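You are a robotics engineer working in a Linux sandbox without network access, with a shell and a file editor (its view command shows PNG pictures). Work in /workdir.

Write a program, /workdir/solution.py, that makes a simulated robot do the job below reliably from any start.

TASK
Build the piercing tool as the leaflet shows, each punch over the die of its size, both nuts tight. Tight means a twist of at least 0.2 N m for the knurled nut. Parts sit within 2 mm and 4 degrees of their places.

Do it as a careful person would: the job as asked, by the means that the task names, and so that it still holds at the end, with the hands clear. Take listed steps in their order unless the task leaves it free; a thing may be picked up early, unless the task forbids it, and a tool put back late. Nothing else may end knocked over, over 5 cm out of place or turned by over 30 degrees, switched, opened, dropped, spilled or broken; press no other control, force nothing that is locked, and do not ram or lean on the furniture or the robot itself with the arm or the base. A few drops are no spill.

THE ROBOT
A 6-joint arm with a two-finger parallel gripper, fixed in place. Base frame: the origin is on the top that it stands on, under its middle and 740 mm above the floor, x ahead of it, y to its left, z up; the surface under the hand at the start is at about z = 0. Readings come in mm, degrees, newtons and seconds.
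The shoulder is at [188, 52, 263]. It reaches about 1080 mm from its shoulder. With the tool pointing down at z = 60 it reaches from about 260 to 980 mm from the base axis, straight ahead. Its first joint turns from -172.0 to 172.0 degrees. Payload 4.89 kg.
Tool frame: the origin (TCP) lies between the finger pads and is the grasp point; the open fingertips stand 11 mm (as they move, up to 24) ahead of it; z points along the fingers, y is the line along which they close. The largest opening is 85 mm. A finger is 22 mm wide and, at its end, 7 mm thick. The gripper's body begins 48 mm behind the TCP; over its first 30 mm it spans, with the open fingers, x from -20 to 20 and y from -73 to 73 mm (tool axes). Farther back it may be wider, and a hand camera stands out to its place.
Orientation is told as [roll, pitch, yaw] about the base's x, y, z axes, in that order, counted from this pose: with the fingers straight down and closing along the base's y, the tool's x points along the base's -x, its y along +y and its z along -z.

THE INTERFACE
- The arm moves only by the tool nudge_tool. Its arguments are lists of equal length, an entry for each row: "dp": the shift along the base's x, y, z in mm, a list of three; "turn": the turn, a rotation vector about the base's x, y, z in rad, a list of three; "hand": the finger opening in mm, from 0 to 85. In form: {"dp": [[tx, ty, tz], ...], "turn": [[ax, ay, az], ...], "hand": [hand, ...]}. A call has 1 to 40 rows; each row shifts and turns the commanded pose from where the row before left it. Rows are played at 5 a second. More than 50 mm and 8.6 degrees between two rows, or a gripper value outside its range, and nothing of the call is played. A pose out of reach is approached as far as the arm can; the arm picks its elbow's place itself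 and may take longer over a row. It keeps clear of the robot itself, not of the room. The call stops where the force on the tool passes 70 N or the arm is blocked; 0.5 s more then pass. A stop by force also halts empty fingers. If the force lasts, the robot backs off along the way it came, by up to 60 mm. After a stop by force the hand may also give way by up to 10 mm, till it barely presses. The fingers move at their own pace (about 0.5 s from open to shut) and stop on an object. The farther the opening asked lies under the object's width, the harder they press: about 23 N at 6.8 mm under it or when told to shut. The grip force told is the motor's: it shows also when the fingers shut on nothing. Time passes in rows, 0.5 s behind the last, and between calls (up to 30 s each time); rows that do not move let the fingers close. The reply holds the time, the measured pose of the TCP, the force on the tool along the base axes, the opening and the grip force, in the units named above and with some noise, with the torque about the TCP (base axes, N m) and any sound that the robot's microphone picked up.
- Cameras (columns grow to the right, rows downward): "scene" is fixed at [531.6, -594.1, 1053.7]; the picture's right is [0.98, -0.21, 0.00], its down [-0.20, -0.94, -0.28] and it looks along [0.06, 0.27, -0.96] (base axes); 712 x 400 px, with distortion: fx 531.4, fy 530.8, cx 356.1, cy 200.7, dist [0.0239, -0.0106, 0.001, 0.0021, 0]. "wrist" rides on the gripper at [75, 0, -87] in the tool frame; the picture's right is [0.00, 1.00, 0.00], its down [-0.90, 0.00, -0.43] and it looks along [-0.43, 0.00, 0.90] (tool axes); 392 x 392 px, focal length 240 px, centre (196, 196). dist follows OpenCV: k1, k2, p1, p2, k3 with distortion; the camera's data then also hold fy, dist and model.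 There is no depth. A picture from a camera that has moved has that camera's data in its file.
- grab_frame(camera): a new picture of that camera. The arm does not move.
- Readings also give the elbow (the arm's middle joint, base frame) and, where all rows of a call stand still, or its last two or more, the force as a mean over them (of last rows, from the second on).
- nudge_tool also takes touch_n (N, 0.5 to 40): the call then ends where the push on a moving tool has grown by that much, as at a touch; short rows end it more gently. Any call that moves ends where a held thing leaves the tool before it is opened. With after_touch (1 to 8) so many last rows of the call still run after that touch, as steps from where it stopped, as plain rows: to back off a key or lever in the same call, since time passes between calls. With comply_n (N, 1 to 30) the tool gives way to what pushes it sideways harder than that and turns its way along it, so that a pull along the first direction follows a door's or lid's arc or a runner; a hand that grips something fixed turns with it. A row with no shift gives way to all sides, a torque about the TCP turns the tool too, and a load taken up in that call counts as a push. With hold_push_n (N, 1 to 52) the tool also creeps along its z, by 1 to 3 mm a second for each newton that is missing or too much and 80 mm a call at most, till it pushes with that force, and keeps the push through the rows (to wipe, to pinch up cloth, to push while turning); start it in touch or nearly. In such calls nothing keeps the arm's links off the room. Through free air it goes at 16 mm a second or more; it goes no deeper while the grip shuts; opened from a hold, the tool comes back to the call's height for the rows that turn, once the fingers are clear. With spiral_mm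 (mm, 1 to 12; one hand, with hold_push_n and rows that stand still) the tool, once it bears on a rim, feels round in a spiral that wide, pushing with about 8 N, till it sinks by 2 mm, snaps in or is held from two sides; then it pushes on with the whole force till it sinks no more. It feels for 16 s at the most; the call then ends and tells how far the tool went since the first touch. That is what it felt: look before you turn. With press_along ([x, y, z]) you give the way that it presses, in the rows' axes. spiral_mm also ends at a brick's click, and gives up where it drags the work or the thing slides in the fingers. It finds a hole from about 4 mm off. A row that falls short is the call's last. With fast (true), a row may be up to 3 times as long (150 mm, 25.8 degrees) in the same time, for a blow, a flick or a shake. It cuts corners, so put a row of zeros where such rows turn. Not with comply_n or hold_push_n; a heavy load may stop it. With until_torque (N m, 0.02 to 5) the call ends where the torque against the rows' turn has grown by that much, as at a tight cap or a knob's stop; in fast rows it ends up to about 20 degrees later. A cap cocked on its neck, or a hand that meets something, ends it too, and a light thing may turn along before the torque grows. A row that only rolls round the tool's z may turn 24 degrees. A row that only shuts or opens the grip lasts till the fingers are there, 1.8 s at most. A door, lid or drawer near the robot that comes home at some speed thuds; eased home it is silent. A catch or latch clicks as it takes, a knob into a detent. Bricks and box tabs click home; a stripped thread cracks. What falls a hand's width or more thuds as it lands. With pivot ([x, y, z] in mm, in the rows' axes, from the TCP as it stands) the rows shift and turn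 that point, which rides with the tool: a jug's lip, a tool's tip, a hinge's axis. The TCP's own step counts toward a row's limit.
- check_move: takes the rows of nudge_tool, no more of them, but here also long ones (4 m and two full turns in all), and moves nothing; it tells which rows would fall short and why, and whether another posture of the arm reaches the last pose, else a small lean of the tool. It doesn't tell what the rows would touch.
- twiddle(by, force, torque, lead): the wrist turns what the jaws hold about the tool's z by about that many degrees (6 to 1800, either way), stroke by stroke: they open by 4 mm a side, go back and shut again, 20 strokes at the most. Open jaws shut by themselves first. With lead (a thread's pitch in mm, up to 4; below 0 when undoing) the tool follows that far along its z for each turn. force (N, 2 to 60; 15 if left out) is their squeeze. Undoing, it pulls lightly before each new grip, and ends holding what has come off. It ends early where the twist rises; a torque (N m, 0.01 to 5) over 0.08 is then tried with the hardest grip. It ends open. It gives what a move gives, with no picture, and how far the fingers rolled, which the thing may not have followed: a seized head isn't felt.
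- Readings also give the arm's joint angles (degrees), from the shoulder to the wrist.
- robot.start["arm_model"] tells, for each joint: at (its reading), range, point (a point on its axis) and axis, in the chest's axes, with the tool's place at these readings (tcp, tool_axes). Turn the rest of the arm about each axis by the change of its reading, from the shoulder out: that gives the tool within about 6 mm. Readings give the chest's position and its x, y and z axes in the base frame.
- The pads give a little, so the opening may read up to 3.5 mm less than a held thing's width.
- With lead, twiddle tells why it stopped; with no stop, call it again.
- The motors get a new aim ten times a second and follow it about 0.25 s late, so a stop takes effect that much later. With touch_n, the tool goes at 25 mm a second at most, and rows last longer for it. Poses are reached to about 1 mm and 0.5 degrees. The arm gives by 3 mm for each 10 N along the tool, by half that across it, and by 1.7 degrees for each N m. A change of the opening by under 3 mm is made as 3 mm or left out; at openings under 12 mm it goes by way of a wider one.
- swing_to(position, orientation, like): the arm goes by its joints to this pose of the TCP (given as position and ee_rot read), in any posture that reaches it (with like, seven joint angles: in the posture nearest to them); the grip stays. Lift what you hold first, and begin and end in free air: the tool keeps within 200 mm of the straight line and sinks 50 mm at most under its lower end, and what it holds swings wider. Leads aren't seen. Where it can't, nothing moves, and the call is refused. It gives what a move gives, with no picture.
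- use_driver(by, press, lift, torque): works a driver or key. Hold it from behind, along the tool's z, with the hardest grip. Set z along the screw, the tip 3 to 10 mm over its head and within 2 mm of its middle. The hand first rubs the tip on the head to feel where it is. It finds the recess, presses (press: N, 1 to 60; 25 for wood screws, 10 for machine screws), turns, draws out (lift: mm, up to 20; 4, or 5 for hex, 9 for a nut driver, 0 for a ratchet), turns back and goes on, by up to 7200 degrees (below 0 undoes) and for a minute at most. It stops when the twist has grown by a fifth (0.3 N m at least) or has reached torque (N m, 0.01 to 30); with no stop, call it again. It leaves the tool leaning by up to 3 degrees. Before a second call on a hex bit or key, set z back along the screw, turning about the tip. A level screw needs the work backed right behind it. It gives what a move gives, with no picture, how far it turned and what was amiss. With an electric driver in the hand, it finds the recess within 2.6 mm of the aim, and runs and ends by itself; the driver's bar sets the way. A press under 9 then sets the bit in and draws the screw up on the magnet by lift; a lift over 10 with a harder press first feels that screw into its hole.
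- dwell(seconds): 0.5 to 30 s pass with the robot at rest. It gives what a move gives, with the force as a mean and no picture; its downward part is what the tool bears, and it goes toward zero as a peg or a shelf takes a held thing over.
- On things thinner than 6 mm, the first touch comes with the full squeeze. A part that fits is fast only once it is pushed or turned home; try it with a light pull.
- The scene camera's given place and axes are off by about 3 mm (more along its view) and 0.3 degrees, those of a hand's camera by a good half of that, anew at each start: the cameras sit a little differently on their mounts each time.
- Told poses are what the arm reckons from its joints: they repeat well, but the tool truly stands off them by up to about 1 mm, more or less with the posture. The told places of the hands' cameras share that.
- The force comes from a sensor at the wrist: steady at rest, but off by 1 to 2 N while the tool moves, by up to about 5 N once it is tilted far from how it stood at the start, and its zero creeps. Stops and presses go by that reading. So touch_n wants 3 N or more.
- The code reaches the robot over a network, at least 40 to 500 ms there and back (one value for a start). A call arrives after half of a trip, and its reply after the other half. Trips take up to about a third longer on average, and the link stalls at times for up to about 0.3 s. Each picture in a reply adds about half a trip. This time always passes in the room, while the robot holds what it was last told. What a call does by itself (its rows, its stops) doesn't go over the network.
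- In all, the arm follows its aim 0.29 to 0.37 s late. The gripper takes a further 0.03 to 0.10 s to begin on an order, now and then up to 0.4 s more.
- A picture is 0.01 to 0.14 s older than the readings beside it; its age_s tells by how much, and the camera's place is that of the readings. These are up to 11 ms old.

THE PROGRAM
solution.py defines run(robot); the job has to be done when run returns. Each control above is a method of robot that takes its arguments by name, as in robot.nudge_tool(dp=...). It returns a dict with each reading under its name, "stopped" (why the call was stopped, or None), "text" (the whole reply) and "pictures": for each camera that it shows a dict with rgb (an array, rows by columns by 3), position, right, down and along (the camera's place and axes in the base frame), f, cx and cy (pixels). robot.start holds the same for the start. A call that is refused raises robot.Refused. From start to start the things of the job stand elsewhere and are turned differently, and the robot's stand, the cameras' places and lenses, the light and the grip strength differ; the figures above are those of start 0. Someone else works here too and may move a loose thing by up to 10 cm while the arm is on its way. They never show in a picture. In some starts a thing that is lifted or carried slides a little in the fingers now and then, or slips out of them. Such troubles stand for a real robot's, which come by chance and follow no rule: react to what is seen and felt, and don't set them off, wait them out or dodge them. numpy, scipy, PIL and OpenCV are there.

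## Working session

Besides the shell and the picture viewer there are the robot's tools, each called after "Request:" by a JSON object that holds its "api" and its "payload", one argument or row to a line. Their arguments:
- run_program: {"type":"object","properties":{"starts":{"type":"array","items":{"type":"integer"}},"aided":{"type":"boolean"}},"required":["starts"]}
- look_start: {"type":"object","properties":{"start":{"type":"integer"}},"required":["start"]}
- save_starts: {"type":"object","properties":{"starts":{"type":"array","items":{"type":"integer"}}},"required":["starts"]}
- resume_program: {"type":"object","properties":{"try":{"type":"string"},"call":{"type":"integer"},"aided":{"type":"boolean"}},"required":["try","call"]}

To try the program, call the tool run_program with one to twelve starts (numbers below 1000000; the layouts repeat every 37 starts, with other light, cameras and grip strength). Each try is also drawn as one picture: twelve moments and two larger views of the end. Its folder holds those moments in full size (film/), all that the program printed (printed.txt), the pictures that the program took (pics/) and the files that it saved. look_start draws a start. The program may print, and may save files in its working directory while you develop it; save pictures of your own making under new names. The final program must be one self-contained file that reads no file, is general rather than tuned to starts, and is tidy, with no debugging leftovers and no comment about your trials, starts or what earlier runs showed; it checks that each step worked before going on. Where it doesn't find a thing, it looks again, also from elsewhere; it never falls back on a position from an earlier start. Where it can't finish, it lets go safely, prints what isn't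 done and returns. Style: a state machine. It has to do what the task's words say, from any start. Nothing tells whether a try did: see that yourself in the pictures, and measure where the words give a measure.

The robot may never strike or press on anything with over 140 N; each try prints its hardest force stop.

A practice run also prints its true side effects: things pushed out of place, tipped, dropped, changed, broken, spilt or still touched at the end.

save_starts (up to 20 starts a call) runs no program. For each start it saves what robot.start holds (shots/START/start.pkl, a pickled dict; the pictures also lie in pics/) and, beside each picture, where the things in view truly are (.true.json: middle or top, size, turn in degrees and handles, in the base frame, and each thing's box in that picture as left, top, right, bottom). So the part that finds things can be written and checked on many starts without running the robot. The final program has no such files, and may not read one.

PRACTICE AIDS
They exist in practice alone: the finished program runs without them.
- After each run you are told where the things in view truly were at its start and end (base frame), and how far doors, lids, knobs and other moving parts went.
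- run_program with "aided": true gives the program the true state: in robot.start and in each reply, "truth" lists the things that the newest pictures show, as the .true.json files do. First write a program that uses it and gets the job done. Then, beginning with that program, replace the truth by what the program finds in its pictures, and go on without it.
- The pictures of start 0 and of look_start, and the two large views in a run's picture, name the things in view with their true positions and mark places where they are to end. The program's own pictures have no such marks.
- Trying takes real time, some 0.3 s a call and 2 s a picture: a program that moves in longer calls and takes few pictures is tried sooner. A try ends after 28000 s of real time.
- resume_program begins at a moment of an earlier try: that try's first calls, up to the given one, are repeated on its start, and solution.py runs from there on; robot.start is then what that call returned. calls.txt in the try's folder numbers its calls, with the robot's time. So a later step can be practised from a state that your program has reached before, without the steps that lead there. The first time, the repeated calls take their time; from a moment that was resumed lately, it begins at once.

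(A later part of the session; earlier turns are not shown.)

```bash
cd /workdir; python3 -c "
import cv2,numpy as np,glob,os
S=[s for s in range(19,51) if os.path.exists(f'shots/{s}/pics/000_scene.png')]
for k in range(0,len(S),8):
    ims=[]
    for s in S[k:k+8]:
        im=cv2.imread(f'shots/{s}/pics/000_scene.png'); cv2.putText(im,str(s),(5,25),0,0.9,(0,0,255),2); ims.append(im)
    while len(ims)<8: ims.append(ims[0]*0)
    cv2.imwrite(f'tmp/m{k//8}.png',np.vstack([np.hstack(ims[i:i+2]) for i in (0,2,4,6)]))
import json,pickle
for s in range(51):
    if not os.path.exists(f'shots/{s}/start.pkl'): continue
    d=pickle.load(open(f'shots/{s}/start.pkl','rb'))
    T={}
    for c in ('scene','wrist'):
        for t in json.load(open(f'shots/{s}/pics/000_{c}.true.json'))['things']: T[(t['name'],tuple(t['centre']))]=t
    w=d['pictures']['wrist'];sc=d['pictures']['scene']
    print(s,d['position'],d['ee_rot'],d['joint angles'],'f',w['f'],w['rgb'].shape,w.get('dist'),sc['position'],sc['f'],sc['rgb'].shape,len(T), list(d['pictures']))
    print('    ',' '.join(f\"{t['name'][:7]}{[int(x) for x in t['centre']]}{int(t['yaw'])}/{t['tilt']}\" for t in T.values() if 'plate' in t['name'] or 'pillar' in t['name']))
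"
```

```text
0 [372.3, -415.1, 301.4] [-0.1, 0.1, 0.0] [-67.9, 5.0, 0.0, 106.5, 111.5, 90.1, -68.0] f 240.4 (392, 392, 3) None [ 531.6 -594.1 1053.7] 531.4 (400, 712, 3) 16 ['scene', 'wrist']
     guide p[750, -240, 48]0/0 guide p[795, -240, 48]0/0 die pla[270, -298, 15]0/0 strippe[272, -445, 15]3/0 punch p[270, -224, 29]0/0 backing[503, -465, 5]-121/0
1 [616.6, 208.0, 352.9] [0.0, 0.0, 0.1] [7.5, 13.0, 0.0, 89.1, 102.1, 90.0, 7.4] f 240.4 (392, 392, 3) None [ 536.2 -465.3 1136.7] 515.3 (400, 712, 3) 16 ['scene', 'wrist']
     guide p[750, -140, 48]0/0 guide p[795, -140, 48]0/0 die pla[268, -203, 15]-3/0 strippe[266, -346, 15]0/0 punch p[543, -127, 19]-177/0 backing[270, -272, 15]0/0
2 [308.4, -480.3, 285.9] [0.0, 0.0, 0.1] [-77.0, 8.6, 0.0, 104.7, 113.3, 90.0, -77.0] f 240.4 (392, 392, 3) None [ 839.2 -637.8 1299.8] 531.4 (400, 712, 3) 16 ['scene', 'wrist']
     guide p[240, -350, 48]90/0 guide p[240, -305, 48]90/0 die pla[298, -830, 15]90/0 strippe[446, -830, 15]90/0 punch p[169, -824, 24]-169/13 backing[503, -745, 5]89/0
3 [423.8, -78.3, 327.3] [0.0, 0.0, 0.1] [-33.3, -18.1, 0.0, 122.5, 104.4, 90.0, -33.3] f 240.4 (392, 392, 3) None [ 634.2 -511.3 1056.3] 520.5 (400, 712, 3) 16 ['scene', 'wrist']
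     guide p[240, -350, 48]90/0 guide p[240, -305, 48]90/0 die pla[298, -830, 15]90/0 strippe[452, -831, 15]90/0 punch p[128, -814, 19]175/0 backing[470, -569, 5]-9/0
4 [475.5, -146.0, 345.1] [0.0, 0.0, 0.0] [-37.1, -8.2, 0.0, 112.5, 104.3, 90.0, -37.1] f 240.4 (392, 392, 3) None [ 531.7 -568.2 1073.3] 531.4 (400, 712, 3) 16 ['scene', 'wrist']
     guide p[650, -240, 48]0/0 guide p[695, -240, 48]0/0 die pla[170, -298, 15]0/0 strippe[170, -446, 15]0/0 punch p[371, -195, 19]173/0 backing[170, -372, 15]0/0
5 [761.4, 119.2, 156.0] [0.1, 0.0, 0.0] [-1.3, 37.9, 0.0, 82.8, 120.7, 89.9, -1.2] f 240.4 (392, 392, 3) None [ 806.3 -583.5 1057.7] 412.0 (400, 712, 3) 16 ['scene', 'wrist']
     guide p[750, -240, 48]0/0 guide p[795, -240, 48]0/0 die pla[268, -338, 15]4/0 strippe[270, -446, 15]0/0 punch p[444, -216, 19]-166/0 backing[594, -467, 5]42/0
6 [522.6, -279.6, 309.1] [0.0, 0.0, 0.0] [-45.5, 7.4, 0.0, 102.5, 109.9, 90.0, -45.5] f 240.4 (392, 392, 3) None [ 514.8 -706.2 1040.9] 528.5 (400, 712, 3) 16 ['scene', 'wrist']
     guide p[750, -240, 48]0/0 guide p[795, -240, 48]0/0 die pla[271, -304, 15]4/0 strippe[270, -446, 15]0/0 punch p[269, -227, 29]-1/0 backing[454, -469, 5]-128/0
7 [457.3, 104.8, 310.0] [0.0, 0.0, 0.0] [-4.2, -11.1, 0.0, 120.2, 109.0, 90.0, -4.2] f 240.4 (392, 392, 3) None [ 693.5 -640.6 1074.4] 470.0 (400, 712, 3) 16 ['scene', 'wrist']
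     guide p[700, -190, 48]0/0 guide p[745, -190, 48]0/0 die pla[221, -225, 15]-3/0 strippe[222, -398, 15]2/0 punch p[475, -157, 19]174/0 backing[220, -322, 15]0/0
8 [473.8, -239.6, 241.2] [0.0, 0.0, 0.0] [-46.4, 3.3, 0.0, 118.1, 121.4, 90.0, -46.4] f 240.4 (392, 392, 3) None [ 544.  -618.8 1044.1] 492.7 (400, 712, 3) 16 ['scene', 'wrist']
     guide p[750, -240, 48]0/0 guide p[795, -240, 48]0/0 die pla[272, -300, 15]-1/0 strippe[271, -445, 15]2/0 punch p[308, -212, 29]12/0 backing[455, -476, 5]-96/0
9 [428.7, -117.7, 322.7] [-0.1, 0.0, 0.0] [-37.9, -15.5, 0.0, 121.5, 106.1, 90.1, -37.9] f 240.4 (392, 392, 3) None [ 602.  -577.3 1069.9] 531.4 (400, 712, 3) 16 ['scene', 'wrist']
     guide p[750, -240, 48]0/0 guide p[795, -240, 48]0/0 die pla[273, -309, 15]2/0 strippe[270, -446, 15]0/0 punch p[270, -224, 29]0/0 backing[270, -372, 15]0/0
10 [202.8, -533.6, 328.7] [0.0, 0.0, 0.0] [-89.1, 8.2, 0.0, 98.5, 106.7, 90.0, -89.0] f 240.4 (392, 392, 3) None [ 595.3 -651.7 1057.8] 531.4 (400, 712, 3) 16 ['scene', 'wrist']
     guide p[750, -240, 48]0/0 guide p[795, -240, 48]0/0 die pla[269, -287, 15]1/0 strippe[270, -446, 15]0/0 punch p[270, -224, 29]0/0 backing[270, -372, 15]0/0
11 [464.1, -434.8, 296.3] [0.0, -0.1, 0.1] [-60.2, 15.0, 0.0, 95.1, 110.2, 90.0, -60.2] f 240.4 (392, 392, 3) None [ 561.  -557.9 1106.1] 399.9 (400, 712, 3) 16 ['scene', 'wrist']
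     guide p[750, -240, 48]0/0 guide p[795, -240, 48]0/0 die pla[270, -298, 15]0/0 strippe[270, -446, 15]0/0 punch p[270, -224, 29]0/0 backing[270, -372, 15]0/0
12 [408.7, -261.3, 327.5] [0.0, 0.0, 0.0] [-54.8, -8.2, 0.0, 115.1, 106.9, 90.0, -54.8] f 240.4 (392, 392, 3) None [ 600.9 -656.2 1089.8] 488.4 (400, 712, 3) 16 ['scene', 'wrist']
     guide p[240, -350, 48]90/0 guide p[240, -305, 48]90/0 die pla[298, -830, 15]90/0 strippe[446, -830, 15]90/0 punch p[150, -841, 19]5/0 backing[463, -549, 5]28/0
14 [554.3, 127.1, 321.6] [0.0, 0.0, -0.1] [-0.8, 2.8, 0.0, 105.6, 108.4, 90.0, -0.7] f 240.4 (392, 392, 3) None [-421.9 -611.2  878.4] 531.4 (400, 712, 3) 16 ['scene', 'wrist']
     guide p[750, -190, 48]0/0 guide p[795, -190, 48]0/0 die pla[270, -223, 15]-2/0 strippe[273, -399, 15]-2/0 punch p[471, -121, 19]3/0 backing[270, -322, 15]0/0
15 [323.5, -317.6, 333.0] [-0.1, 0.0, 0.1] [-69.3, -11.9, 0.0, 117.3, 105.4, 90.0, -69.3] f 240.4 (392, 392, 3) None [ 523.1 -562.2 1090. ] 494.1 (400, 712, 3) 16 ['scene', 'wrist']
     guide p[750, -240, 48]0/0 guide p[795, -240, 48]0/0 die pla[269, -292, 15]-4/0 strippe[270, -446, 15]0/0 punch p[270, -224, 29]0/0 backing[270, -372, 15]0/0
16 [533.8, -157.2, 279.1] [0.0, -0.1, -0.1] [-33.9, 3.5, 0.0, 111.7, 115.2, 90.0, -33.9] f 240.4 (392, 392, 3) None [ 532.9 -716.7 1099. ] 473.7 (400, 712, 3) 16 ['scene', 'wrist']
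     guide p[750, -240, 48]0/0 guide p[795, -240, 48]0/0 die pla[268, -313, 15]0/0 strippe[270, -446, 15]0/0 punch p[270, -224, 29]0/0 backing[270, -372, 15]0/0
17 [533.1, -213.8, 290.0] [0.0, 0.0, 0.1] [-39.3, 5.6, 0.0, 107.6, 113.1, 90.0, -39.4] f 240.4 (392, 392, 3) None [ 568.1 -669.2 1116. ] 459.1 (400, 712, 3) 16 ['scene', 'wrist']
     guide p[750, -240, 48]0/0 guide p[795, -240, 48]0/0 die pla[272, -307, 15]-3/0 strippe[270, -446, 15]0/0 punch p[512, -230, 19]3/0 backing[456, -463, 5]165/0
18 [263.4, -385.1, 288.7] [-0.1, 0.0, 0.0] [-80.1, -6.2, 0.0, 119.4, 113.3, 90.0, -80.1] f 240.4 (392, 392, 3) None [ 995.6 -824.3  702.8] 475.3 (400, 712, 3) 16 ['scene', 'wrist']
     guide p[650, -240, 48]0/0 guide p[695, -240, 48]0/0 die pla[172, -285, 15]-2/0 strippe[170, -446, 15]0/0 punch p[436, -206, 19]153/0 backing[170, -372, 15]0/0
19 [239.7, -366.4, 343.6] [0.0, 0.0, 0.0] [-83.1, -13.0, 0.0, 116.6, 103.6, 90.0, -83.0] f 240.4 (392, 392, 3) None [ 617.9 -629.4 1046.2] 531.4 (400, 712, 3) 16 ['scene', 'wrist']
     guide p[750, -240, 48]0/0 guide p[795, -240, 48]0/0 die pla[270, -298, 15]0/0 strippe[270, -446, 15]0/0 punch p[270, -224, 29]0/0 backing[270, -372, 15]0/0
20 [621.9, 107.9, 345.3] [0.0, 0.1, 0.0] [-2.7, 10.3, 0.0, 93.5, 103.7, 90.0, -2.6] f 240.4 (392, 392, 3) None [1244.1 -819.5  704.2] 474.3 (400, 712, 3) 16 ['scene', 'wrist']
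     guide p[750, -240, 48]0/0 guide p[795, -240, 48]0/0 die pla[270, -298, 15]0/0 strippe[269, -443, 15]1/0 punch p[402, -234, 25]-179/4 backing[270, -372, 15]0/0
21 [535.7, -169.2, 326.1] [0.0, 0.0, 0.0] [-35.0, 1.8, 0.0, 105.9, 107.8, 90.0, -35.0] f 240.4 (392, 392, 3) None [ 612.3 -520.7 1075.1] 531.4 (400, 712, 3) 16 ['scene', 'wrist']
     guide p[750, -240, 48]0/0 guide p[795, -240, 48]0/0 die pla[270, -298, 15]0/0 strippe[270, -446, 15]0/0 punch p[347, -205, 28]-12/5 backing[556, -477, 5]-158/0
22 [605.5, 64.8, 348.0] [0.0, 0.0, 0.0] [-7.3, 7.1, 0.0, 96.8, 103.9, 90.0, -7.3] f 240.4 (392, 392, 3) None [ 672.9 -578.4 1059. ] 531.4 (400, 712, 3) 16 ['scene', 'wrist']
     guide p[750, -190, 48]0/0 guide p[795, -190, 48]0/0 die pla[270, -248, 15]0/0 strippe[270, -396, 15]0/0 punch p[381, -163, 25]1/4 backing[270, -322, 15]0/0
23 [488.4, -381.7, 261.5] [0.0, 0.0, 0.0] [-55.2, 14.3, 0.0, 101.6, 115.9, 90.0, -55.2] f 240.4 (392, 392, 3) None [ 892.5 -769.6 1413.3] 476.7 (400, 712, 3) 16 ['scene', 'wrist']
     guide p[750, -240, 48]0/0 guide p[795, -240, 48]0/0 die pla[270, -298, 15]0/0 strippe[270, -446, 15]0/0 punch p[343, -222, 28]9/6 backing[270, -372, 15]0/0
24 [571.3, -129.4, 318.5] [-0.1, 0.0, 0.1] [-28.9, 5.2, 0.0, 103.5, 108.7, 90.1, -29.0] f 240.4 (392, 392, 3) None [ 740.1 -562.1 1062.1] 511.1 (400, 712, 3) 16 ['scene', 'wrist']
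     guide p[750, -140, 48]0/0 guide p[795, -140, 48]0/0 die pla[270, -227, 15]-2/0 strippe[270, -346, 15]0/0 punch p[385, -99, 25]-157/4 backing[449, -360, 5]143/0
25 [503.7, 36.5, 308.5] [0.0, 0.0, 0.0] [-12.8, -5.9, 0.0, 116.0, 110.2, 90.0, -12.8] f 240.4 (392, 392, 3) None [ 542.  -509.5 1084.5] 505.2 (400, 712, 3) 16 ['scene', 'wrist']
     guide p[750, -240, 48]0/0 guide p[795, -240, 48]0/0 die pla[269, -283, 15]0/0 strippe[270, -446, 15]0/0 punch p[281, -177, 26]1/18 backing[519, -205, 5]174/0
26 [760.2, 94.8, 155.2] [0.0, 0.0, -0.1] [-3.2, 37.5, 0.0, 83.7, 121.1, 90.0, -3.2] f 240.4 (392, 392, 3) None [ 717.3 -546.4 1055.9] 449.9 (400, 712, 3) 16 ['scene', 'wrist']
     guide p[750, -240, 48]0/0 guide p[795, -240, 48]0/0 die pla[268, -283, 15]-1/0 strippe[270, -446, 15]0/0 punch p[539, -202, 19]12/0 backing[244, -377, 12]-1/7
27 [455.4, -54.4, 275.4] [0.0, 0.0, 0.0] [-27.4, -10.9, 0.0, 125.5, 114.5, 90.0, -27.5] f 240.4 (392, 392, 3) None [ 727.6 -547.8 1066.6] 443.4 (400, 712, 3) 16 ['scene', 'wrist']
     guide p[750, -240, 48]0/0 guide p[795, -240, 48]0/0 die pla[270, -298, 15]0/0 strippe[270, -446, 15]0/0 punch p[270, -224, 29]0/0 backing[464, -449, 5]-14/0
28 [761.3, 151.6, 155.7] [0.0, -0.1, 0.0] [1.5, 38.7, 0.0, 81.4, 120.2, 90.0, 1.4] f 240.4 (392, 392, 3) None [1296.8 -546.9  631.7] 432.7 (400, 712, 3) 16 ['scene', 'wrist']
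     guide p[750, -240, 48]0/0 guide p[795, -240, 48]0/0 die pla[270, -298, 15]0/0 strippe[270, -446, 15]0/0 punch p[317, -188, 28]165/6 backing[225, -367, 15]-8/9
29 [276.3, -552.9, 327.6] [0.0, 0.0, 0.0] [-81.7, 13.8, 0.0, 92.0, 105.7, 90.0, -81.7] f 240.4 (392, 392, 3) None [ 600.5 -520.3 1058.7] 490.4 (400, 712, 3) 16 ['scene', 'wrist']
     guide p[750, -240, 48]0/0 guide p[795, -240, 48]0/0 die pla[270, -298, 15]0/0 strippe[270, -446, 15]0/0 punch p[285, -183, 28]-8/16 backing[270, -372, 15]0/0
30 [176.8, -533.0, 345.5] [0.0, 0.0, 0.2] [-91.9, 6.7, 0.0, 97.7, 104.4, 90.0, -92.0] f 240.4 (392, 392, 3) None [ 537.6 -570.9 1053.6] 531.4 (400, 712, 3) 16 ['scene', 'wrist']
     guide p[240, -350, 48]90/0 guide p[240, -305, 48]90/0 die pla[307, -833, 15]92/0 strippe[446, -830, 15]90/0 punch p[224, -830, 29]90/0 backing[372, -830, 15]90/0
31 [210.1, -529.9, 332.5] [0.0, 0.0, 0.0] [-88.3, 7.8, 0.0, 98.4, 106.3, 90.0, -88.2] f 240.4 (392, 392, 3) None [ 485.9 -548.9 1054. ] 464.6 (400, 712, 3) 16 ['scene', 'wrist']
     guide p[750, -190, 48]0/0 guide p[795, -190, 48]0/0 die pla[273, -235, 15]1/0 strippe[270, -396, 15]0/0 punch p[324, -145, 29]9/0 backing[270, -322, 15]0/0
32 [346.2, -294.3, 340.0] [0.0, 0.0, 0.1] [-64.9, -12.5, 0.0, 116.6, 104.1, 90.0, -64.9] f 240.4 (392, 392, 3) None [ 570.8 -558.1 1089.7] 531.4 (400, 712, 3) 16 ['scene', 'wrist']
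     guide p[240, -350, 48]90/0 guide p[240, -305, 48]90/0 die pla[298, -830, 15]90/0 strippe[446, -830, 15]90/0 punch p[224, -830, 29]90/0 backing[466, -669, 5]-21/0
33 [172.5, -554.5, 323.5] [0.0, 0.0, 0.0] [-92.2, 10.2, 0.0, 97.1, 107.3, 90.0, -92.2] f 240.4 (392, 392, 3) None [ 569.1 -684.5 1062.3] 494.7 (400, 712, 3) 16 ['scene', 'wrist']
     guide p[750, -240, 48]0/0 guide p[795, -240, 48]0/0 die pla[273, -309, 15]1/0 strippe[270, -446, 15]0/0 punch p[310, -204, 29]-161/0 backing[479, -480, 5]25/0
34 [305.7, -469.9, 320.1] [0.0, 0.0, 0.0] [-77.0, 5.5, 0.0, 102.9, 108.4, 90.0, -77.0] f 240.4 (392, 392, 3) None [ 604.8 -548.4 1086. ] 487.2 (400, 712, 3) 16 ['scene', 'wrist']
     guide p[750, -240, 48]0/0 guide p[795, -240, 48]0/0 die pla[269, -296, 15]0/0 strippe[270, -446, 15]0/0 punch p[270, -224, 29]0/0 backing[270, -372, 15]0/0
35 [52.0, -532.7, 344.9] [0.0, 0.0, 0.0] [-105.5, 4.9, 0.0, 99.8, 104.7, 90.0, -105.4] f 240.4 (392, 392, 3) None [ 712.8 -670.9 1381. ] 531.4 (400, 712, 3) 16 ['scene', 'wrist']
     guide p[240, -350, 48]90/0 guide p[240, -305, 48]90/0 die pla[298, -830, 15]90/0 strippe[446, -830, 15]90/0 punch p[150, -884, 25]-36/16 backing[461, -615, 5]-87/0
36 [-66.1, 562.8, 244.7] [0.1, 0.0, 0.1] [89.2, 15.7, 0.0, 102.5, 118.3, 90.0, 89.1] f 240.4 (392, 392, 3) None [ 201.3  903.8 1032. ] 438.4 (400, 712, 3) 16 ['scene', 'wrist']
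     guide p[148, 347, 48]-135/0 guide p[117, 315, 48]-135/0 die pla[432, 741, 15]-135/0 strippe[342, 832, 15]-135/0 punch p[562, 657, 26]130/13 backing[265, 859, 5]-138/0
37 [439.2, -300.3, 287.4] [0.0, -0.1, 0.1] [-54.5, 0.8, 0.0, 113.0, 113.9, 89.9, -54.5] f 240.4 (392, 392, 3) None [ 534.  -670.9 1030.9] 531.4 (400, 712, 3) 16 ['scene', 'wrist']
     guide p[750, -240, 48]0/0 guide p[795, -240, 48]0/0 die pla[270, -298, 15]0/0 strippe[272, -445, 15]3/0 punch p[270, -224, 29]0/0 backing[503, -465, 5]-121/0
38 [470.0, 29.2, 304.3] [-0.2, 0.1, 0.1] [-14.8, -10.8, 0.0, 120.8, 110.0, 90.2, -14.9] f 240.4 (392, 392, 3) None [ 623.4 -513.4 1089.4] 403.9 (400, 712, 3) 16 ['scene', 'wrist']
     guide p[750, -140, 48]0/0 guide p[795, -140, 48]0/0 die pla[268, -203, 15]-3/0 strippe[266, -346, 15]0/0 punch p[543, -127, 19]-177/0 backing[270, -272, 15]0/0
50 [438.4, -244.8, 280.5] [0.0, 0.0, 0.0] [-50.2, -3.4, 0.0, 118.3, 114.8, 90.0, -50.2] f 240.4 (392, 392, 3) None [1335.8  -43.8  685.5] 480.9 (400, 712, 3) 16 ['scene', 'wrist']
     guide p[346, -148, 48]135/0 guide p[315, -117, 48]135/0 die pla[728, -449, 15]136/0 strippe[832, -342, 15]135/0 punch p[670, -509, 29]136/0 backing[779, -395, 15]135/0
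```

View /workdir/tmp/m0.png

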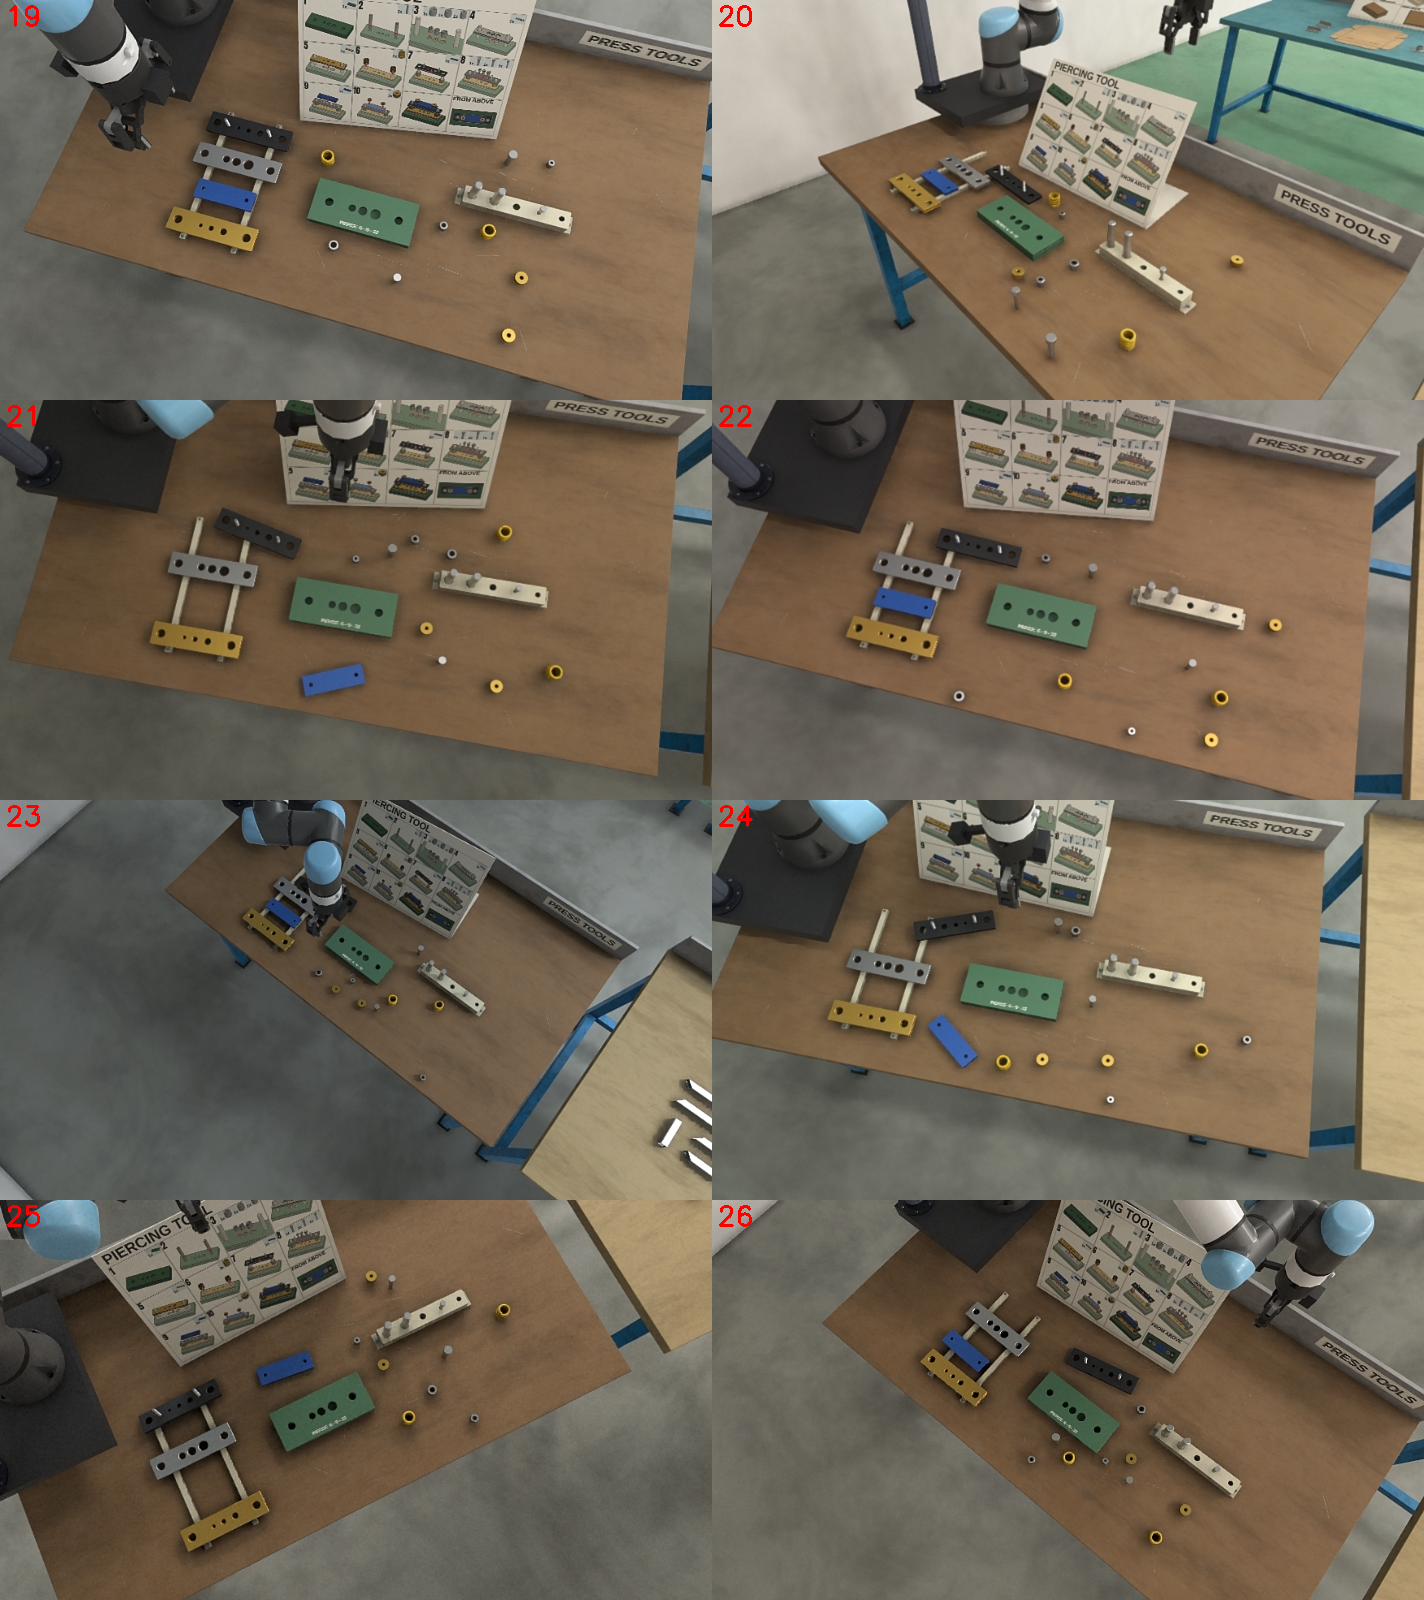

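View /workdir/tmp/m1.png

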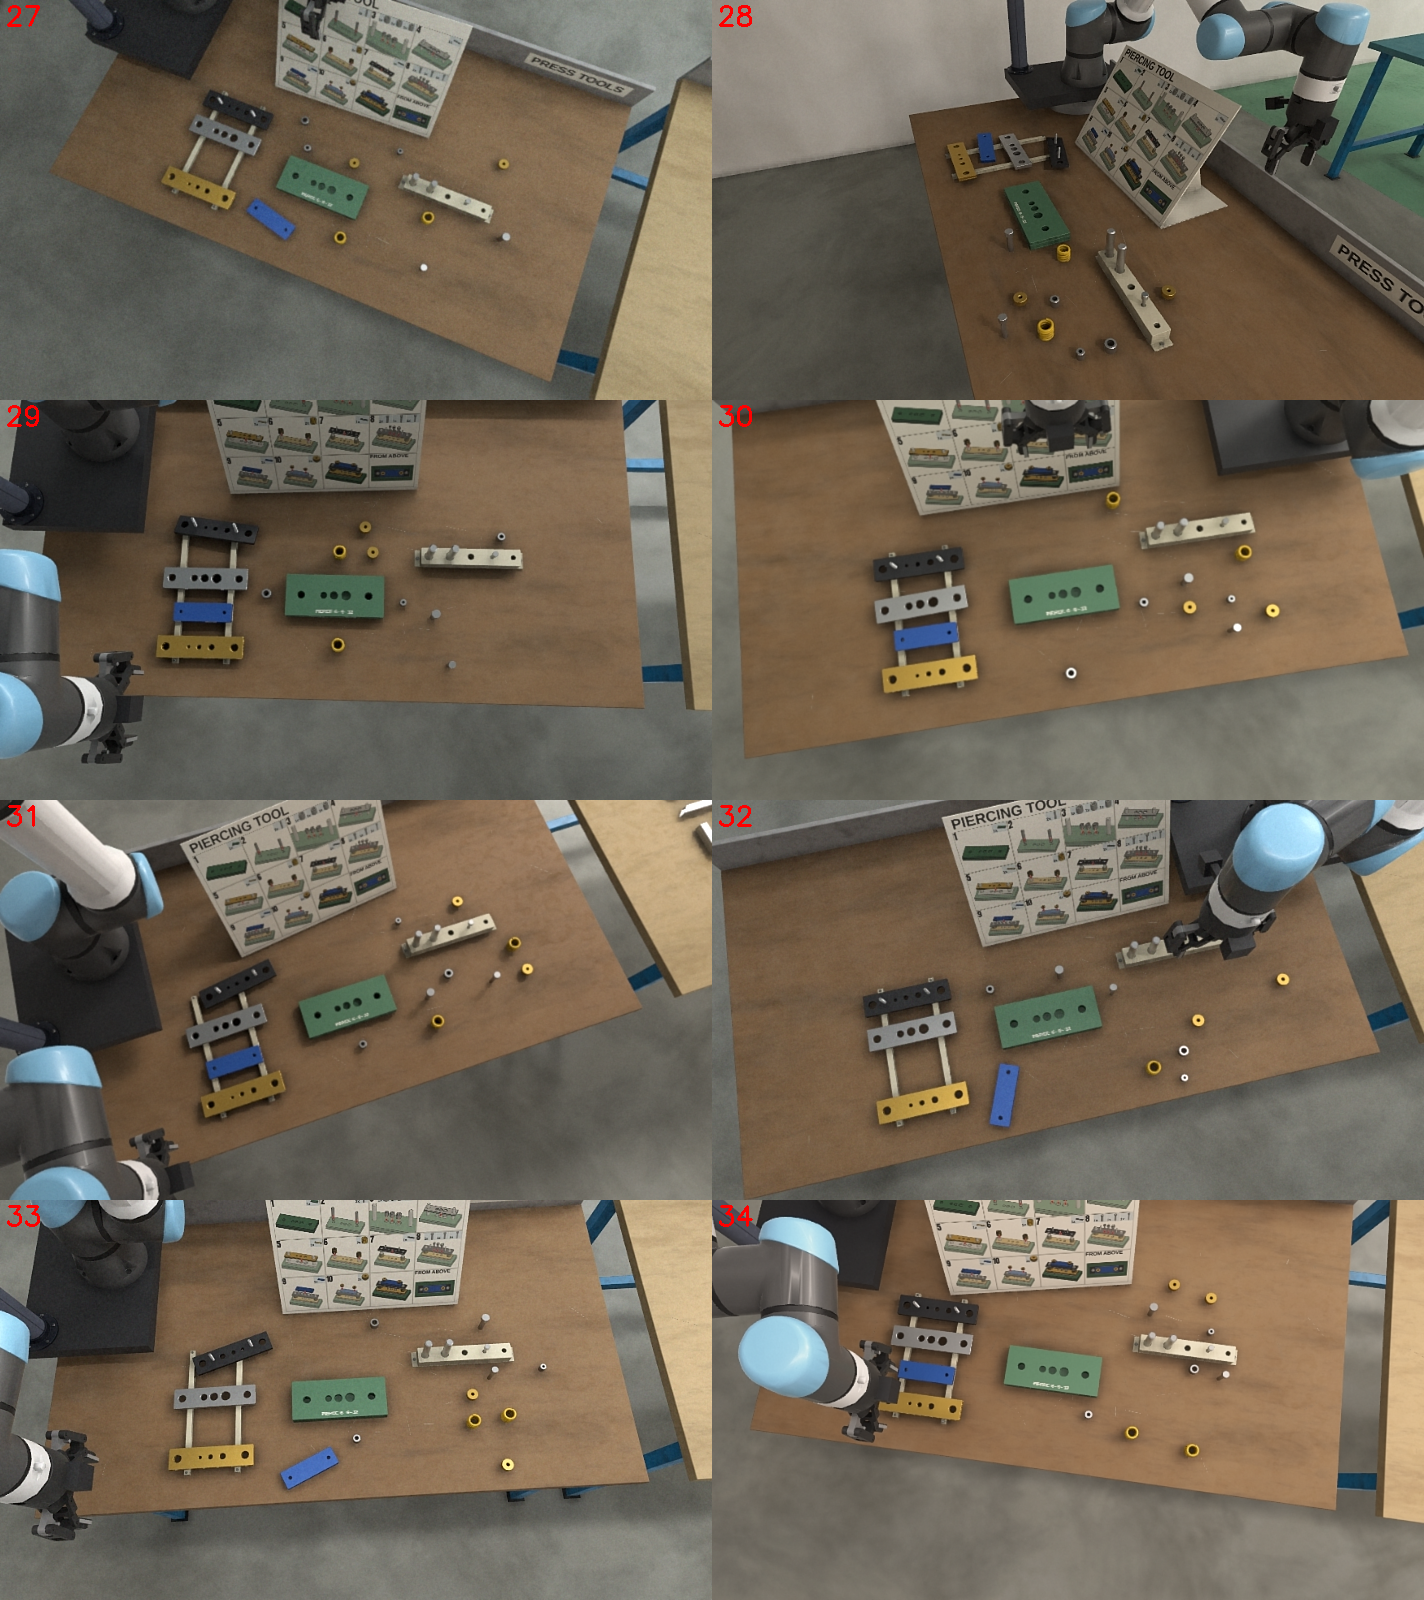

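View /workdir/tmp/m2.png

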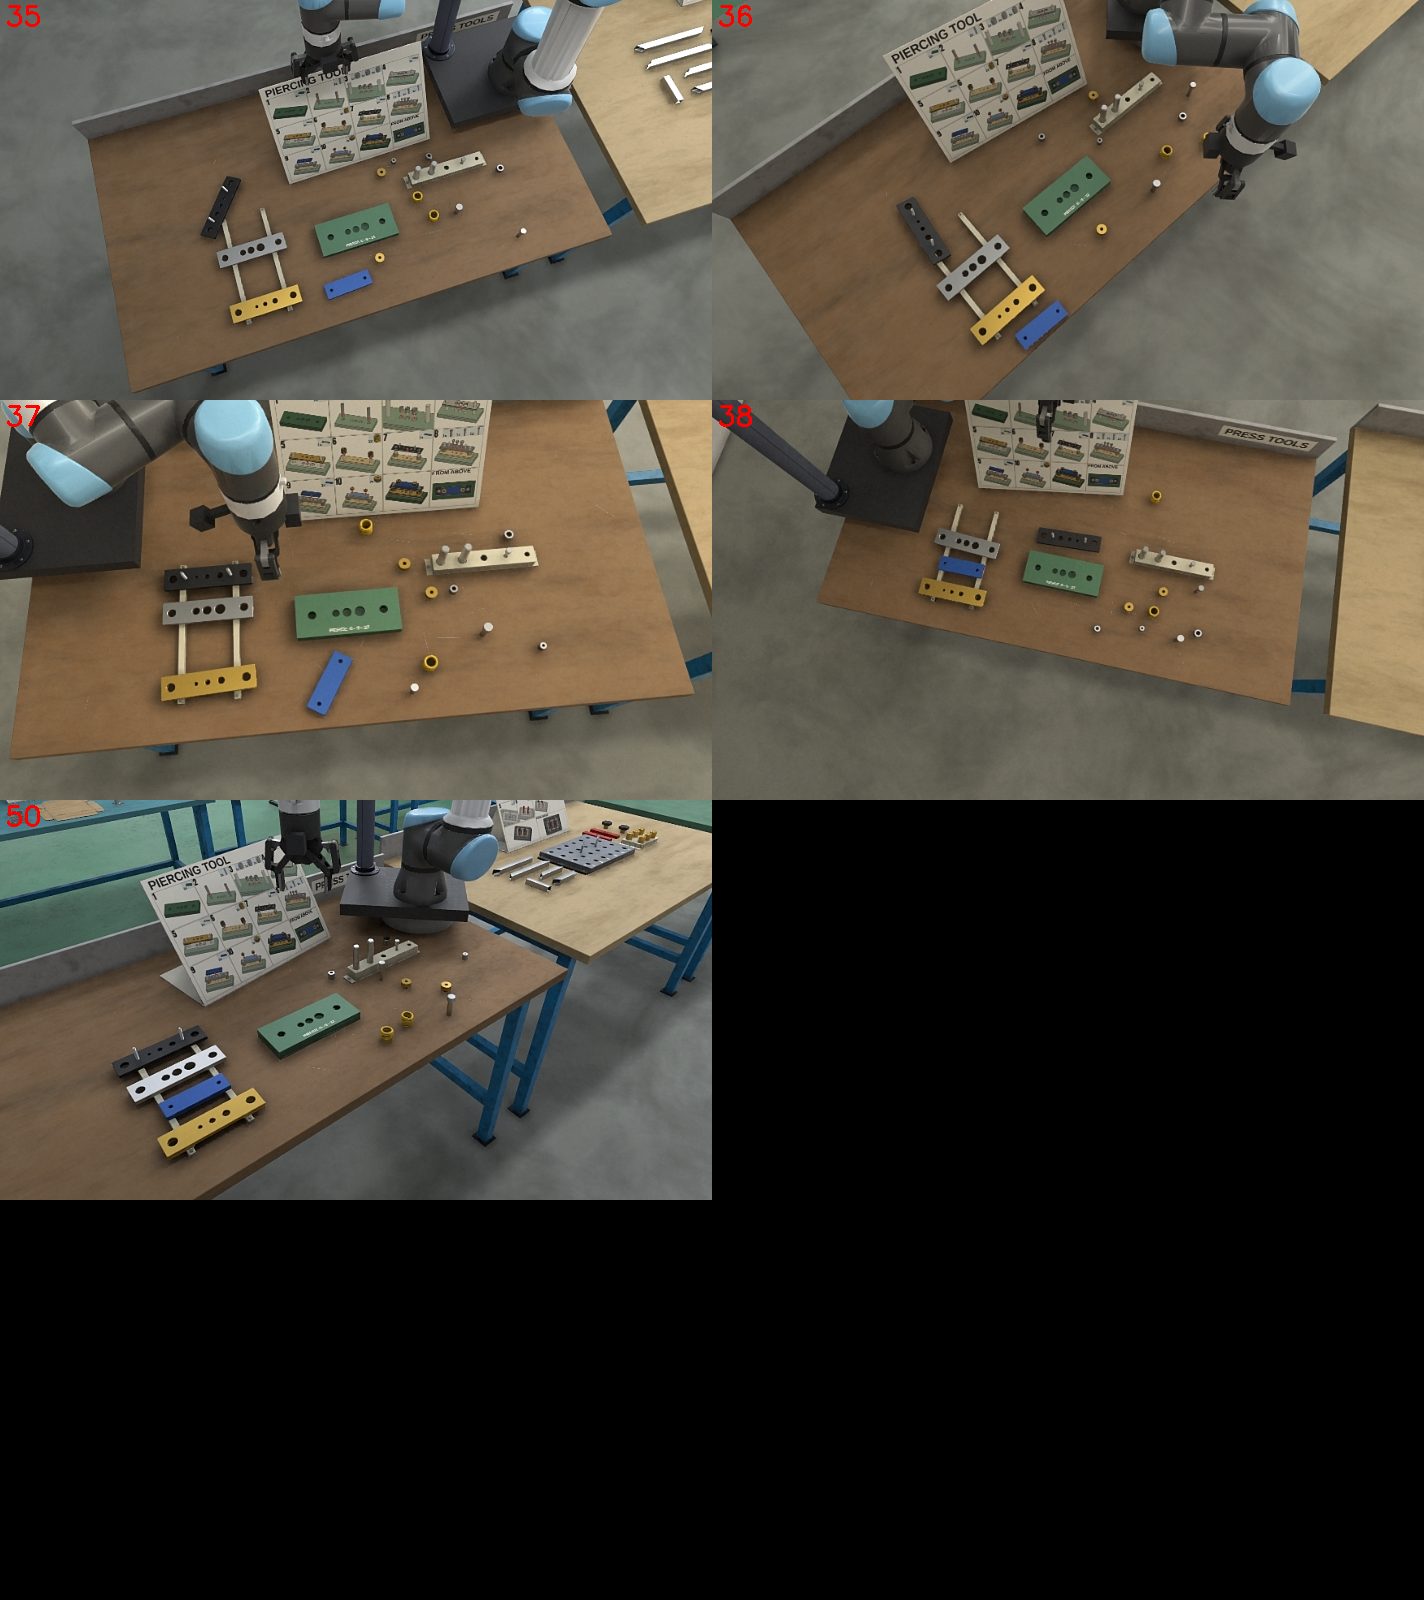

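```bash
cd /workdir; cat > dev.py <<'EOF'
import numpy as np, cv2, json, pickle
def cam(p):
    R=np.array([p['right'],p['down'],p['along']],float)
    K=np.array([[p['f'],0,p['cx']],[0,p.get('fy',p['f']),p['cy']],[0,0,1.]])
    return np.array(p['position'],float),R,K,np.array(p.get('dist',np.zeros(5)),float)
def back(p,uv,z=0):
    c,R,K,d=cam(p)
    n=cv2.undistortPoints(np.array(uv,float).reshape(-1,1,2),K,d).reshape(-1,2)
    r=np.c_[n,np.ones(len(n))]@R
    return c+r*((z-c[2])/r[:,2])[:,None]
def start(s): return pickle.load(open(f'/workdir/shots/{s}/start.pkl','rb'))
EOF
python3 -c "
from dev import *
p=start(0)['pictures']['scene']
print(back(p,[(266,131),(458,97)]))
print(back(p,[(283,206),(386,190),(395,233),(291,250)],20))
p=start(10)['pictures']['scene']
print(back(p,[(260,139),(447,173)]))
for z in (200,220,250): print(back(p,[(260,3),(483,39)],z))
"
python3 - <<'EOF'
import json
rows=[]
import os
for s in range(51):
    if not os.path.exists(f'/workdir/shots/{s}/start.pkl'): continue
    T=json.load(open(f'/workdir/shots/{s}/pics/000_scene.true.json'))['things']
    import numpy as np
    r=[(round(np.hypot(*t['centre'][:2])),t['name']) for t in T]
    sm=[t for t in T if 'plate' not in t['name']]
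    dm=min((round(np.hypot(a['centre'][0]-b['centre'][0],a['centre'][1]-b['centre'][1])),a['name'],b['name']) for i,a in enumerate(sm) for b in sm[:i])
    print(s,min(r),max(r),dm,[ (t['name'],t['tilt']) for t in sm if t['tilt']], [t['foot_top_z'] for t in sm if t['foot_top_z'][0] not in (0,4)])
EOF
```

```text
[[ 440.92721688  -98.8821226     0.        ]
 [ 864.80846234 -108.74591192    0.        ]]
[[ 449.00226963 -277.95649712   20.        ]
 [ 660.1752489  -289.13381216   20.        ]
 [ 657.19970354 -380.38630794   20.        ]
 [ 448.71266255 -370.27955947   20.        ]]
[[ 358.98499602  -89.78534303    0.        ]
 [ 776.20755681 -158.96888724    0.        ]]
[[371.7430816  115.34052167 200.        ]
 [820.04520348  41.05677099 200.        ]]
[[376.95541358  97.45662049 220.        ]
 [814.80516609  24.90482949 220.        ]]
[[3.84773912e+02 7.06307687e+01 2.50000000e+02]
 [8.06945110e+02 6.76917236e-01 2.50000000e+02]]
0 (351, 'punch plate') (1022, 'small die bush') (45, 'guide pillar', 'guide pillar') [] []
1 (336, 'die plate') (988, 'large die bush') (45, 'guide pillar', 'guide pillar') [] []
2 (322, 'small punch') (942, 'stripper plate') (45, 'guide pillar', 'guide pillar') [] []
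3 (322, 'small punch') (946, 'stripper plate') (45, 'guide pillar', 'guide pillar') [] []
4 (343, 'die plate') (958, 'large punch') (45, 'die spring', 'medium die bush') [] []
5 (431, 'die plate') (1099, 'medium punch') (45, 'guide pillar', 'guide pillar') [] []
6 (352, 'punch plate') (1097, 'die spring') (45, 'guide pillar', 'guide pillar') [] []
7 (315, 'die plate') (1029, 'medium die bush') (45, 'guide pillar', 'guide pillar') [] []
8 (374, 'punch plate') (1035, 'die spring') (42, 'large punch', 'medium die bush') [] []
9 (351, 'punch plate') (1017, 'large die bush') (45, 'guide pillar', 'guide pillar') [] []
10 (351, 'punch plate') (1090, 'medium punch') (45, 'guide pillar', 'guide pillar') [] []
11 (351, 'punch plate') (1041, 'medium die bush') (45, 'guide pillar', 'guide pillar') [] []
12 (221, 'medium punch') (942, 'stripper plate') (45, 'guide pillar', 'guide pillar') [] []
14 (350, 'die plate') (1072, 'knurled nut') (45, 'guide pillar', 'guide pillar') [] []
15 (351, 'punch plate') (1099, 'knurled nut') (45, 'guide pillar', 'guide pillar') [] []
16 (351, 'punch plate') (1085, 'medium die bush') (45, 'guide pillar', 'guide pillar') [] []
17 (410, 'die plate') (998, 'die spring') (45, 'guide pillar', 'guide pillar') [] []
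18 (333, 'die plate') (930, 'die spring') (45, 'guide pillar', 'guide pillar') [] []
19 (351, 'punch plate') (1001, 'knurled nut') (45, 'guide pillar', 'guide pillar') [] []
20 (402, 'die plate') (1006, 'die spring') (45, 'guide pillar', 'guide pillar') [] []
21 (402, 'die plate') (1055, 'die spring') (45, 'guide pillar', 'guide pillar') [] []
22 (367, 'die plate') (1033, 'knurled nut') (45, 'guide pillar', 'guide pillar') [] []
23 (402, 'die plate') (1067, 'medium die bush') (45, 'guide pillar', 'guide pillar') [] []
24 (353, 'die plate') (1082, 'medium die bush') (39, 'large punch', 'large die bush') [] []
25 (332, 'punch plate') (1053, 'die spring') (45, 'guide pillar', 'guide pillar') [] []
26 (390, 'die plate') (974, 'die spring') (45, 'guide pillar', 'guide pillar') [] []
27 (351, 'punch plate') (1034, 'large punch') (45, 'guide pillar', 'guide pillar') [] []
28 (369, 'punch plate') (995, 'small die bush') (45, 'guide pillar', 'guide pillar') [] []
29 (339, 'punch plate') (929, 'medium die bush') (45, 'guide pillar', 'guide pillar') [] []
30 (322, 'small punch') (942, 'stripper plate') (45, 'guide pillar', 'guide pillar') [] []
31 (355, 'punch plate') (1034, 'knurled nut') (45, 'guide pillar', 'guide pillar') [] []
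32 (213, 'die spring') (942, 'stripper plate') (45, 'guide pillar', 'guide pillar') [] []
33 (371, 'punch plate') (1054, 'small die bush') (45, 'guide pillar', 'guide pillar') [] []
34 (351, 'punch plate') (990, 'die spring') (45, 'guide pillar', 'guide pillar') [] []
35 (305, 'large die bush') (942, 'stripper plate') (45, 'guide pillar', 'guide pillar') [] []
36 (257, 'medium punch') (900, 'stripper plate') (45, 'guide pillar', 'guide pillar') [] []
37 (351, 'punch plate') (1022, 'small die bush') (45, 'guide pillar', 'guide pillar') [] []
38 (336, 'die plate') (988, 'large die bush') (45, 'guide pillar', 'guide pillar') [] []
50 (193, 'large die bush') (900, 'stripper plate') (44, 'guide pillar', 'guide pillar') [] []
```

```bash
cd /workdir; cat > base_dev.py <<'EOF'
import numpy as np, cv2, pickle, time
from scipy.spatial.transform import Rotation as Rot
R0=np.diag([-1.,1,-1])
def rot(e): return Rot.from_euler('xyz',e,degrees=True).as_matrix()@R0
def eul(R): return Rot.from_matrix(R@R0).as_euler('xyz',degrees=True)
def Rz(a): return Rot.from_euler('z',a,degrees=True).as_matrix()
def Ry(a): return Rot.from_euler('y',a,degrees=True).as_matrix()
def pose(yaw,pitch=0): return Rz(yaw)@Ry(-pitch)@R0
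CAM=np.array([75,0,-87.]); ALONG=np.array([-0.4289,0,0.9034])
class A:
    def __init__(s,r):
        s.r=r; s.last=r.start; s.p=np.array(r.start['position']); s.R=rot(r.start['ee_rot']); s.h=85; s.n=0
    def go(s,p,R=None,h=None,step=45,**k):
        R=s.R if R is None else R; h=s.h if h is None else h
        d=np.array(p,float)-s.p; w=Rot.from_matrix(R@s.R.T).as_rotvec()
        n=int(max(1,np.ceil(np.linalg.norm(d)/step),np.ceil(np.degrees(np.linalg.norm(w))/8)))
        m=n
        while m>0:
            q=min(m,40); m-=q
            o=s.r.nudge_tool(dp=[(d/n).tolist()]*q,turn=[(w/n).tolist()]*q,hand=[h]*q,**k)
        s.last=o; s.p=np.array(p,float); s.R=R; s.h=h
        print('go',np.round(p,1),np.round(eul(R),1),'->',o['position'],o['ee_rot'],o['ft_force'],o['opening'],o['stopped'],o['clock'],list(o.get('pictures',{})))
        return o
    def look(s,target,R,dist):
        c=np.array(target)-R@ALONG*dist
        return s.go(c-R@CAM,R)
    def pic(s,name,cam='wrist'):
        o=s.r.grab_frame(camera=cam); pickle.dump(o,open(f'{name}.pkl','wb')); return o
EOF
cat base_dev.py > solution.py; cat >> solution.py <<'EOF'
def run(robot):
    a=A(robot)
    t=time.time()
    o=a.go([500,-330,330],pose(90,0))
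    print(o['text']); print(o.keys())
    i=0
    for z,y in ((190,20),(100,-40)):
        for x in (510,650,790):
            a.look([x,y,z],pose(90,22 if z>150 else 12),180); o=a.pic(f'leaf{i}'); i+=1
    print(o['text']); print(o.keys())
    a.go([600,-330,250],pose(90,0))
    a.pic('scene1','scene')
    a.look([555,-330,20],pose(90,-25.4),200); a.pic('base0')
    a.look([555,-330,20],pose(90,0),170); a.pic('base1')
    a.look([555,-330,20],pose(0,0),170); a.pic('base2')
    a.go([700,-300,200],pose(90,0))
    a.look([800,-240,40],pose(90,10),200); a.pic('holder')
    a.look([720,-270,10],pose(90,10),190); a.pic('nuts')
    a.look([680,-460,10],pose(90,10),170); a.pic('spring')
    a.go([500,-400,200],pose(90,0))
    a.look([270,-260,20],pose(90,0),190); a.pic('rack')
    a.look([270,-430,20],pose(90,0),190); a.pic('rack2')
    print(time.time()-t)
EOF
python3 - <<'EOF'
import json,os,numpy as np
for s in range(51):
    if not os.path.exists(f'/workdir/shots/{s}/start.pkl'): continue
    T=json.load(open(f'/workdir/shots/{s}/pics/000_scene.true.json'))['things']
    r=sorted([(round(np.hypot(t['centre'][0]-60,t['centre'][1])),t['name'].replace(' die','').replace('guide ','')) for t in T])
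    print(s,[x for x in r if x[0]<280],[x for x in r if x[0]>900])
EOF
```

```text
0 [] [(968, 'small bush')]
1 [] [(931, 'large bush')]
2 [] [(915, 'stripper plate')]
3 [] [(919, 'stripper plate')]
4 [] [(901, 'large punch')]
5 [] [(962, 'die spring'), (966, 'knurled nut'), (1028, 'large bush'), (1043, 'medium punch')]
6 [] [(902, 'knurled nut'), (927, 'large punch'), (977, 'medium bush'), (1040, 'die spring')]
7 [(277, 'die plate')] [(920, 'large bush'), (971, 'medium bush')]
8 [] [(922, 'medium punch'), (978, 'die spring')]
9 [] [(944, 'small bush'), (951, 'die spring'), (959, 'large bush')]
10 [] [(915, 'medium bush'), (992, 'knurled nut'), (1033, 'medium punch')]
11 [] [(905, 'large bush'), (910, 'large punch'), (956, 'knurled nut'), (983, 'medium bush')]
12 [(164, 'medium punch'), (247, 'die spring')] [(915, 'stripper plate')]
14 [] [(945, 'die spring'), (952, 'small bush'), (1015, 'knurled nut')]
15 [] [(944, 'large punch'), (1043, 'knurled nut')]
16 [] [(917, 'knurled nut'), (925, 'die spring'), (941, 'large bush'), (1026, 'medium bush')]
17 [] [(939, 'die spring')]
18 [] []
19 [] [(949, 'knurled nut')]
20 [] [(941, 'large punch'), (951, 'die spring')]
21 [] [(922, 'knurled nut'), (999, 'die spring')]
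22 [] [(941, 'die spring'), (971, 'knurled nut'), (974, 'knurled nut')]
23 [] [(1014, 'medium bush')]
24 [] [(946, 'die spring'), (1024, 'medium bush')]
25 [] [(917, 'medium bush'), (996, 'die spring')]
26 [] [(921, 'die spring')]
27 [] [(977, 'large punch')]
28 [] [(902, 'die spring'), (914, 'medium punch'), (924, 'large bush'), (940, 'small bush')]
29 [] []
30 [] [(915, 'stripper plate')]
31 [] [(951, 'die spring'), (977, 'knurled nut')]
32 [(170, 'die spring')] [(915, 'stripper plate')]
33 [] [(944, 'die spring'), (978, 'knurled nut'), (996, 'small bush')]
34 [] [(911, 'medium punch'), (937, 'die spring')]
35 [(250, 'large bush')] [(915, 'stripper plate')]
36 [(251, 'small punch')] []
37 [] [(968, 'small bush')]
38 [] [(931, 'large bush')]
50 [(141, 'large bush'), (198, 'small punch'), (212, 'small bush')] []
```

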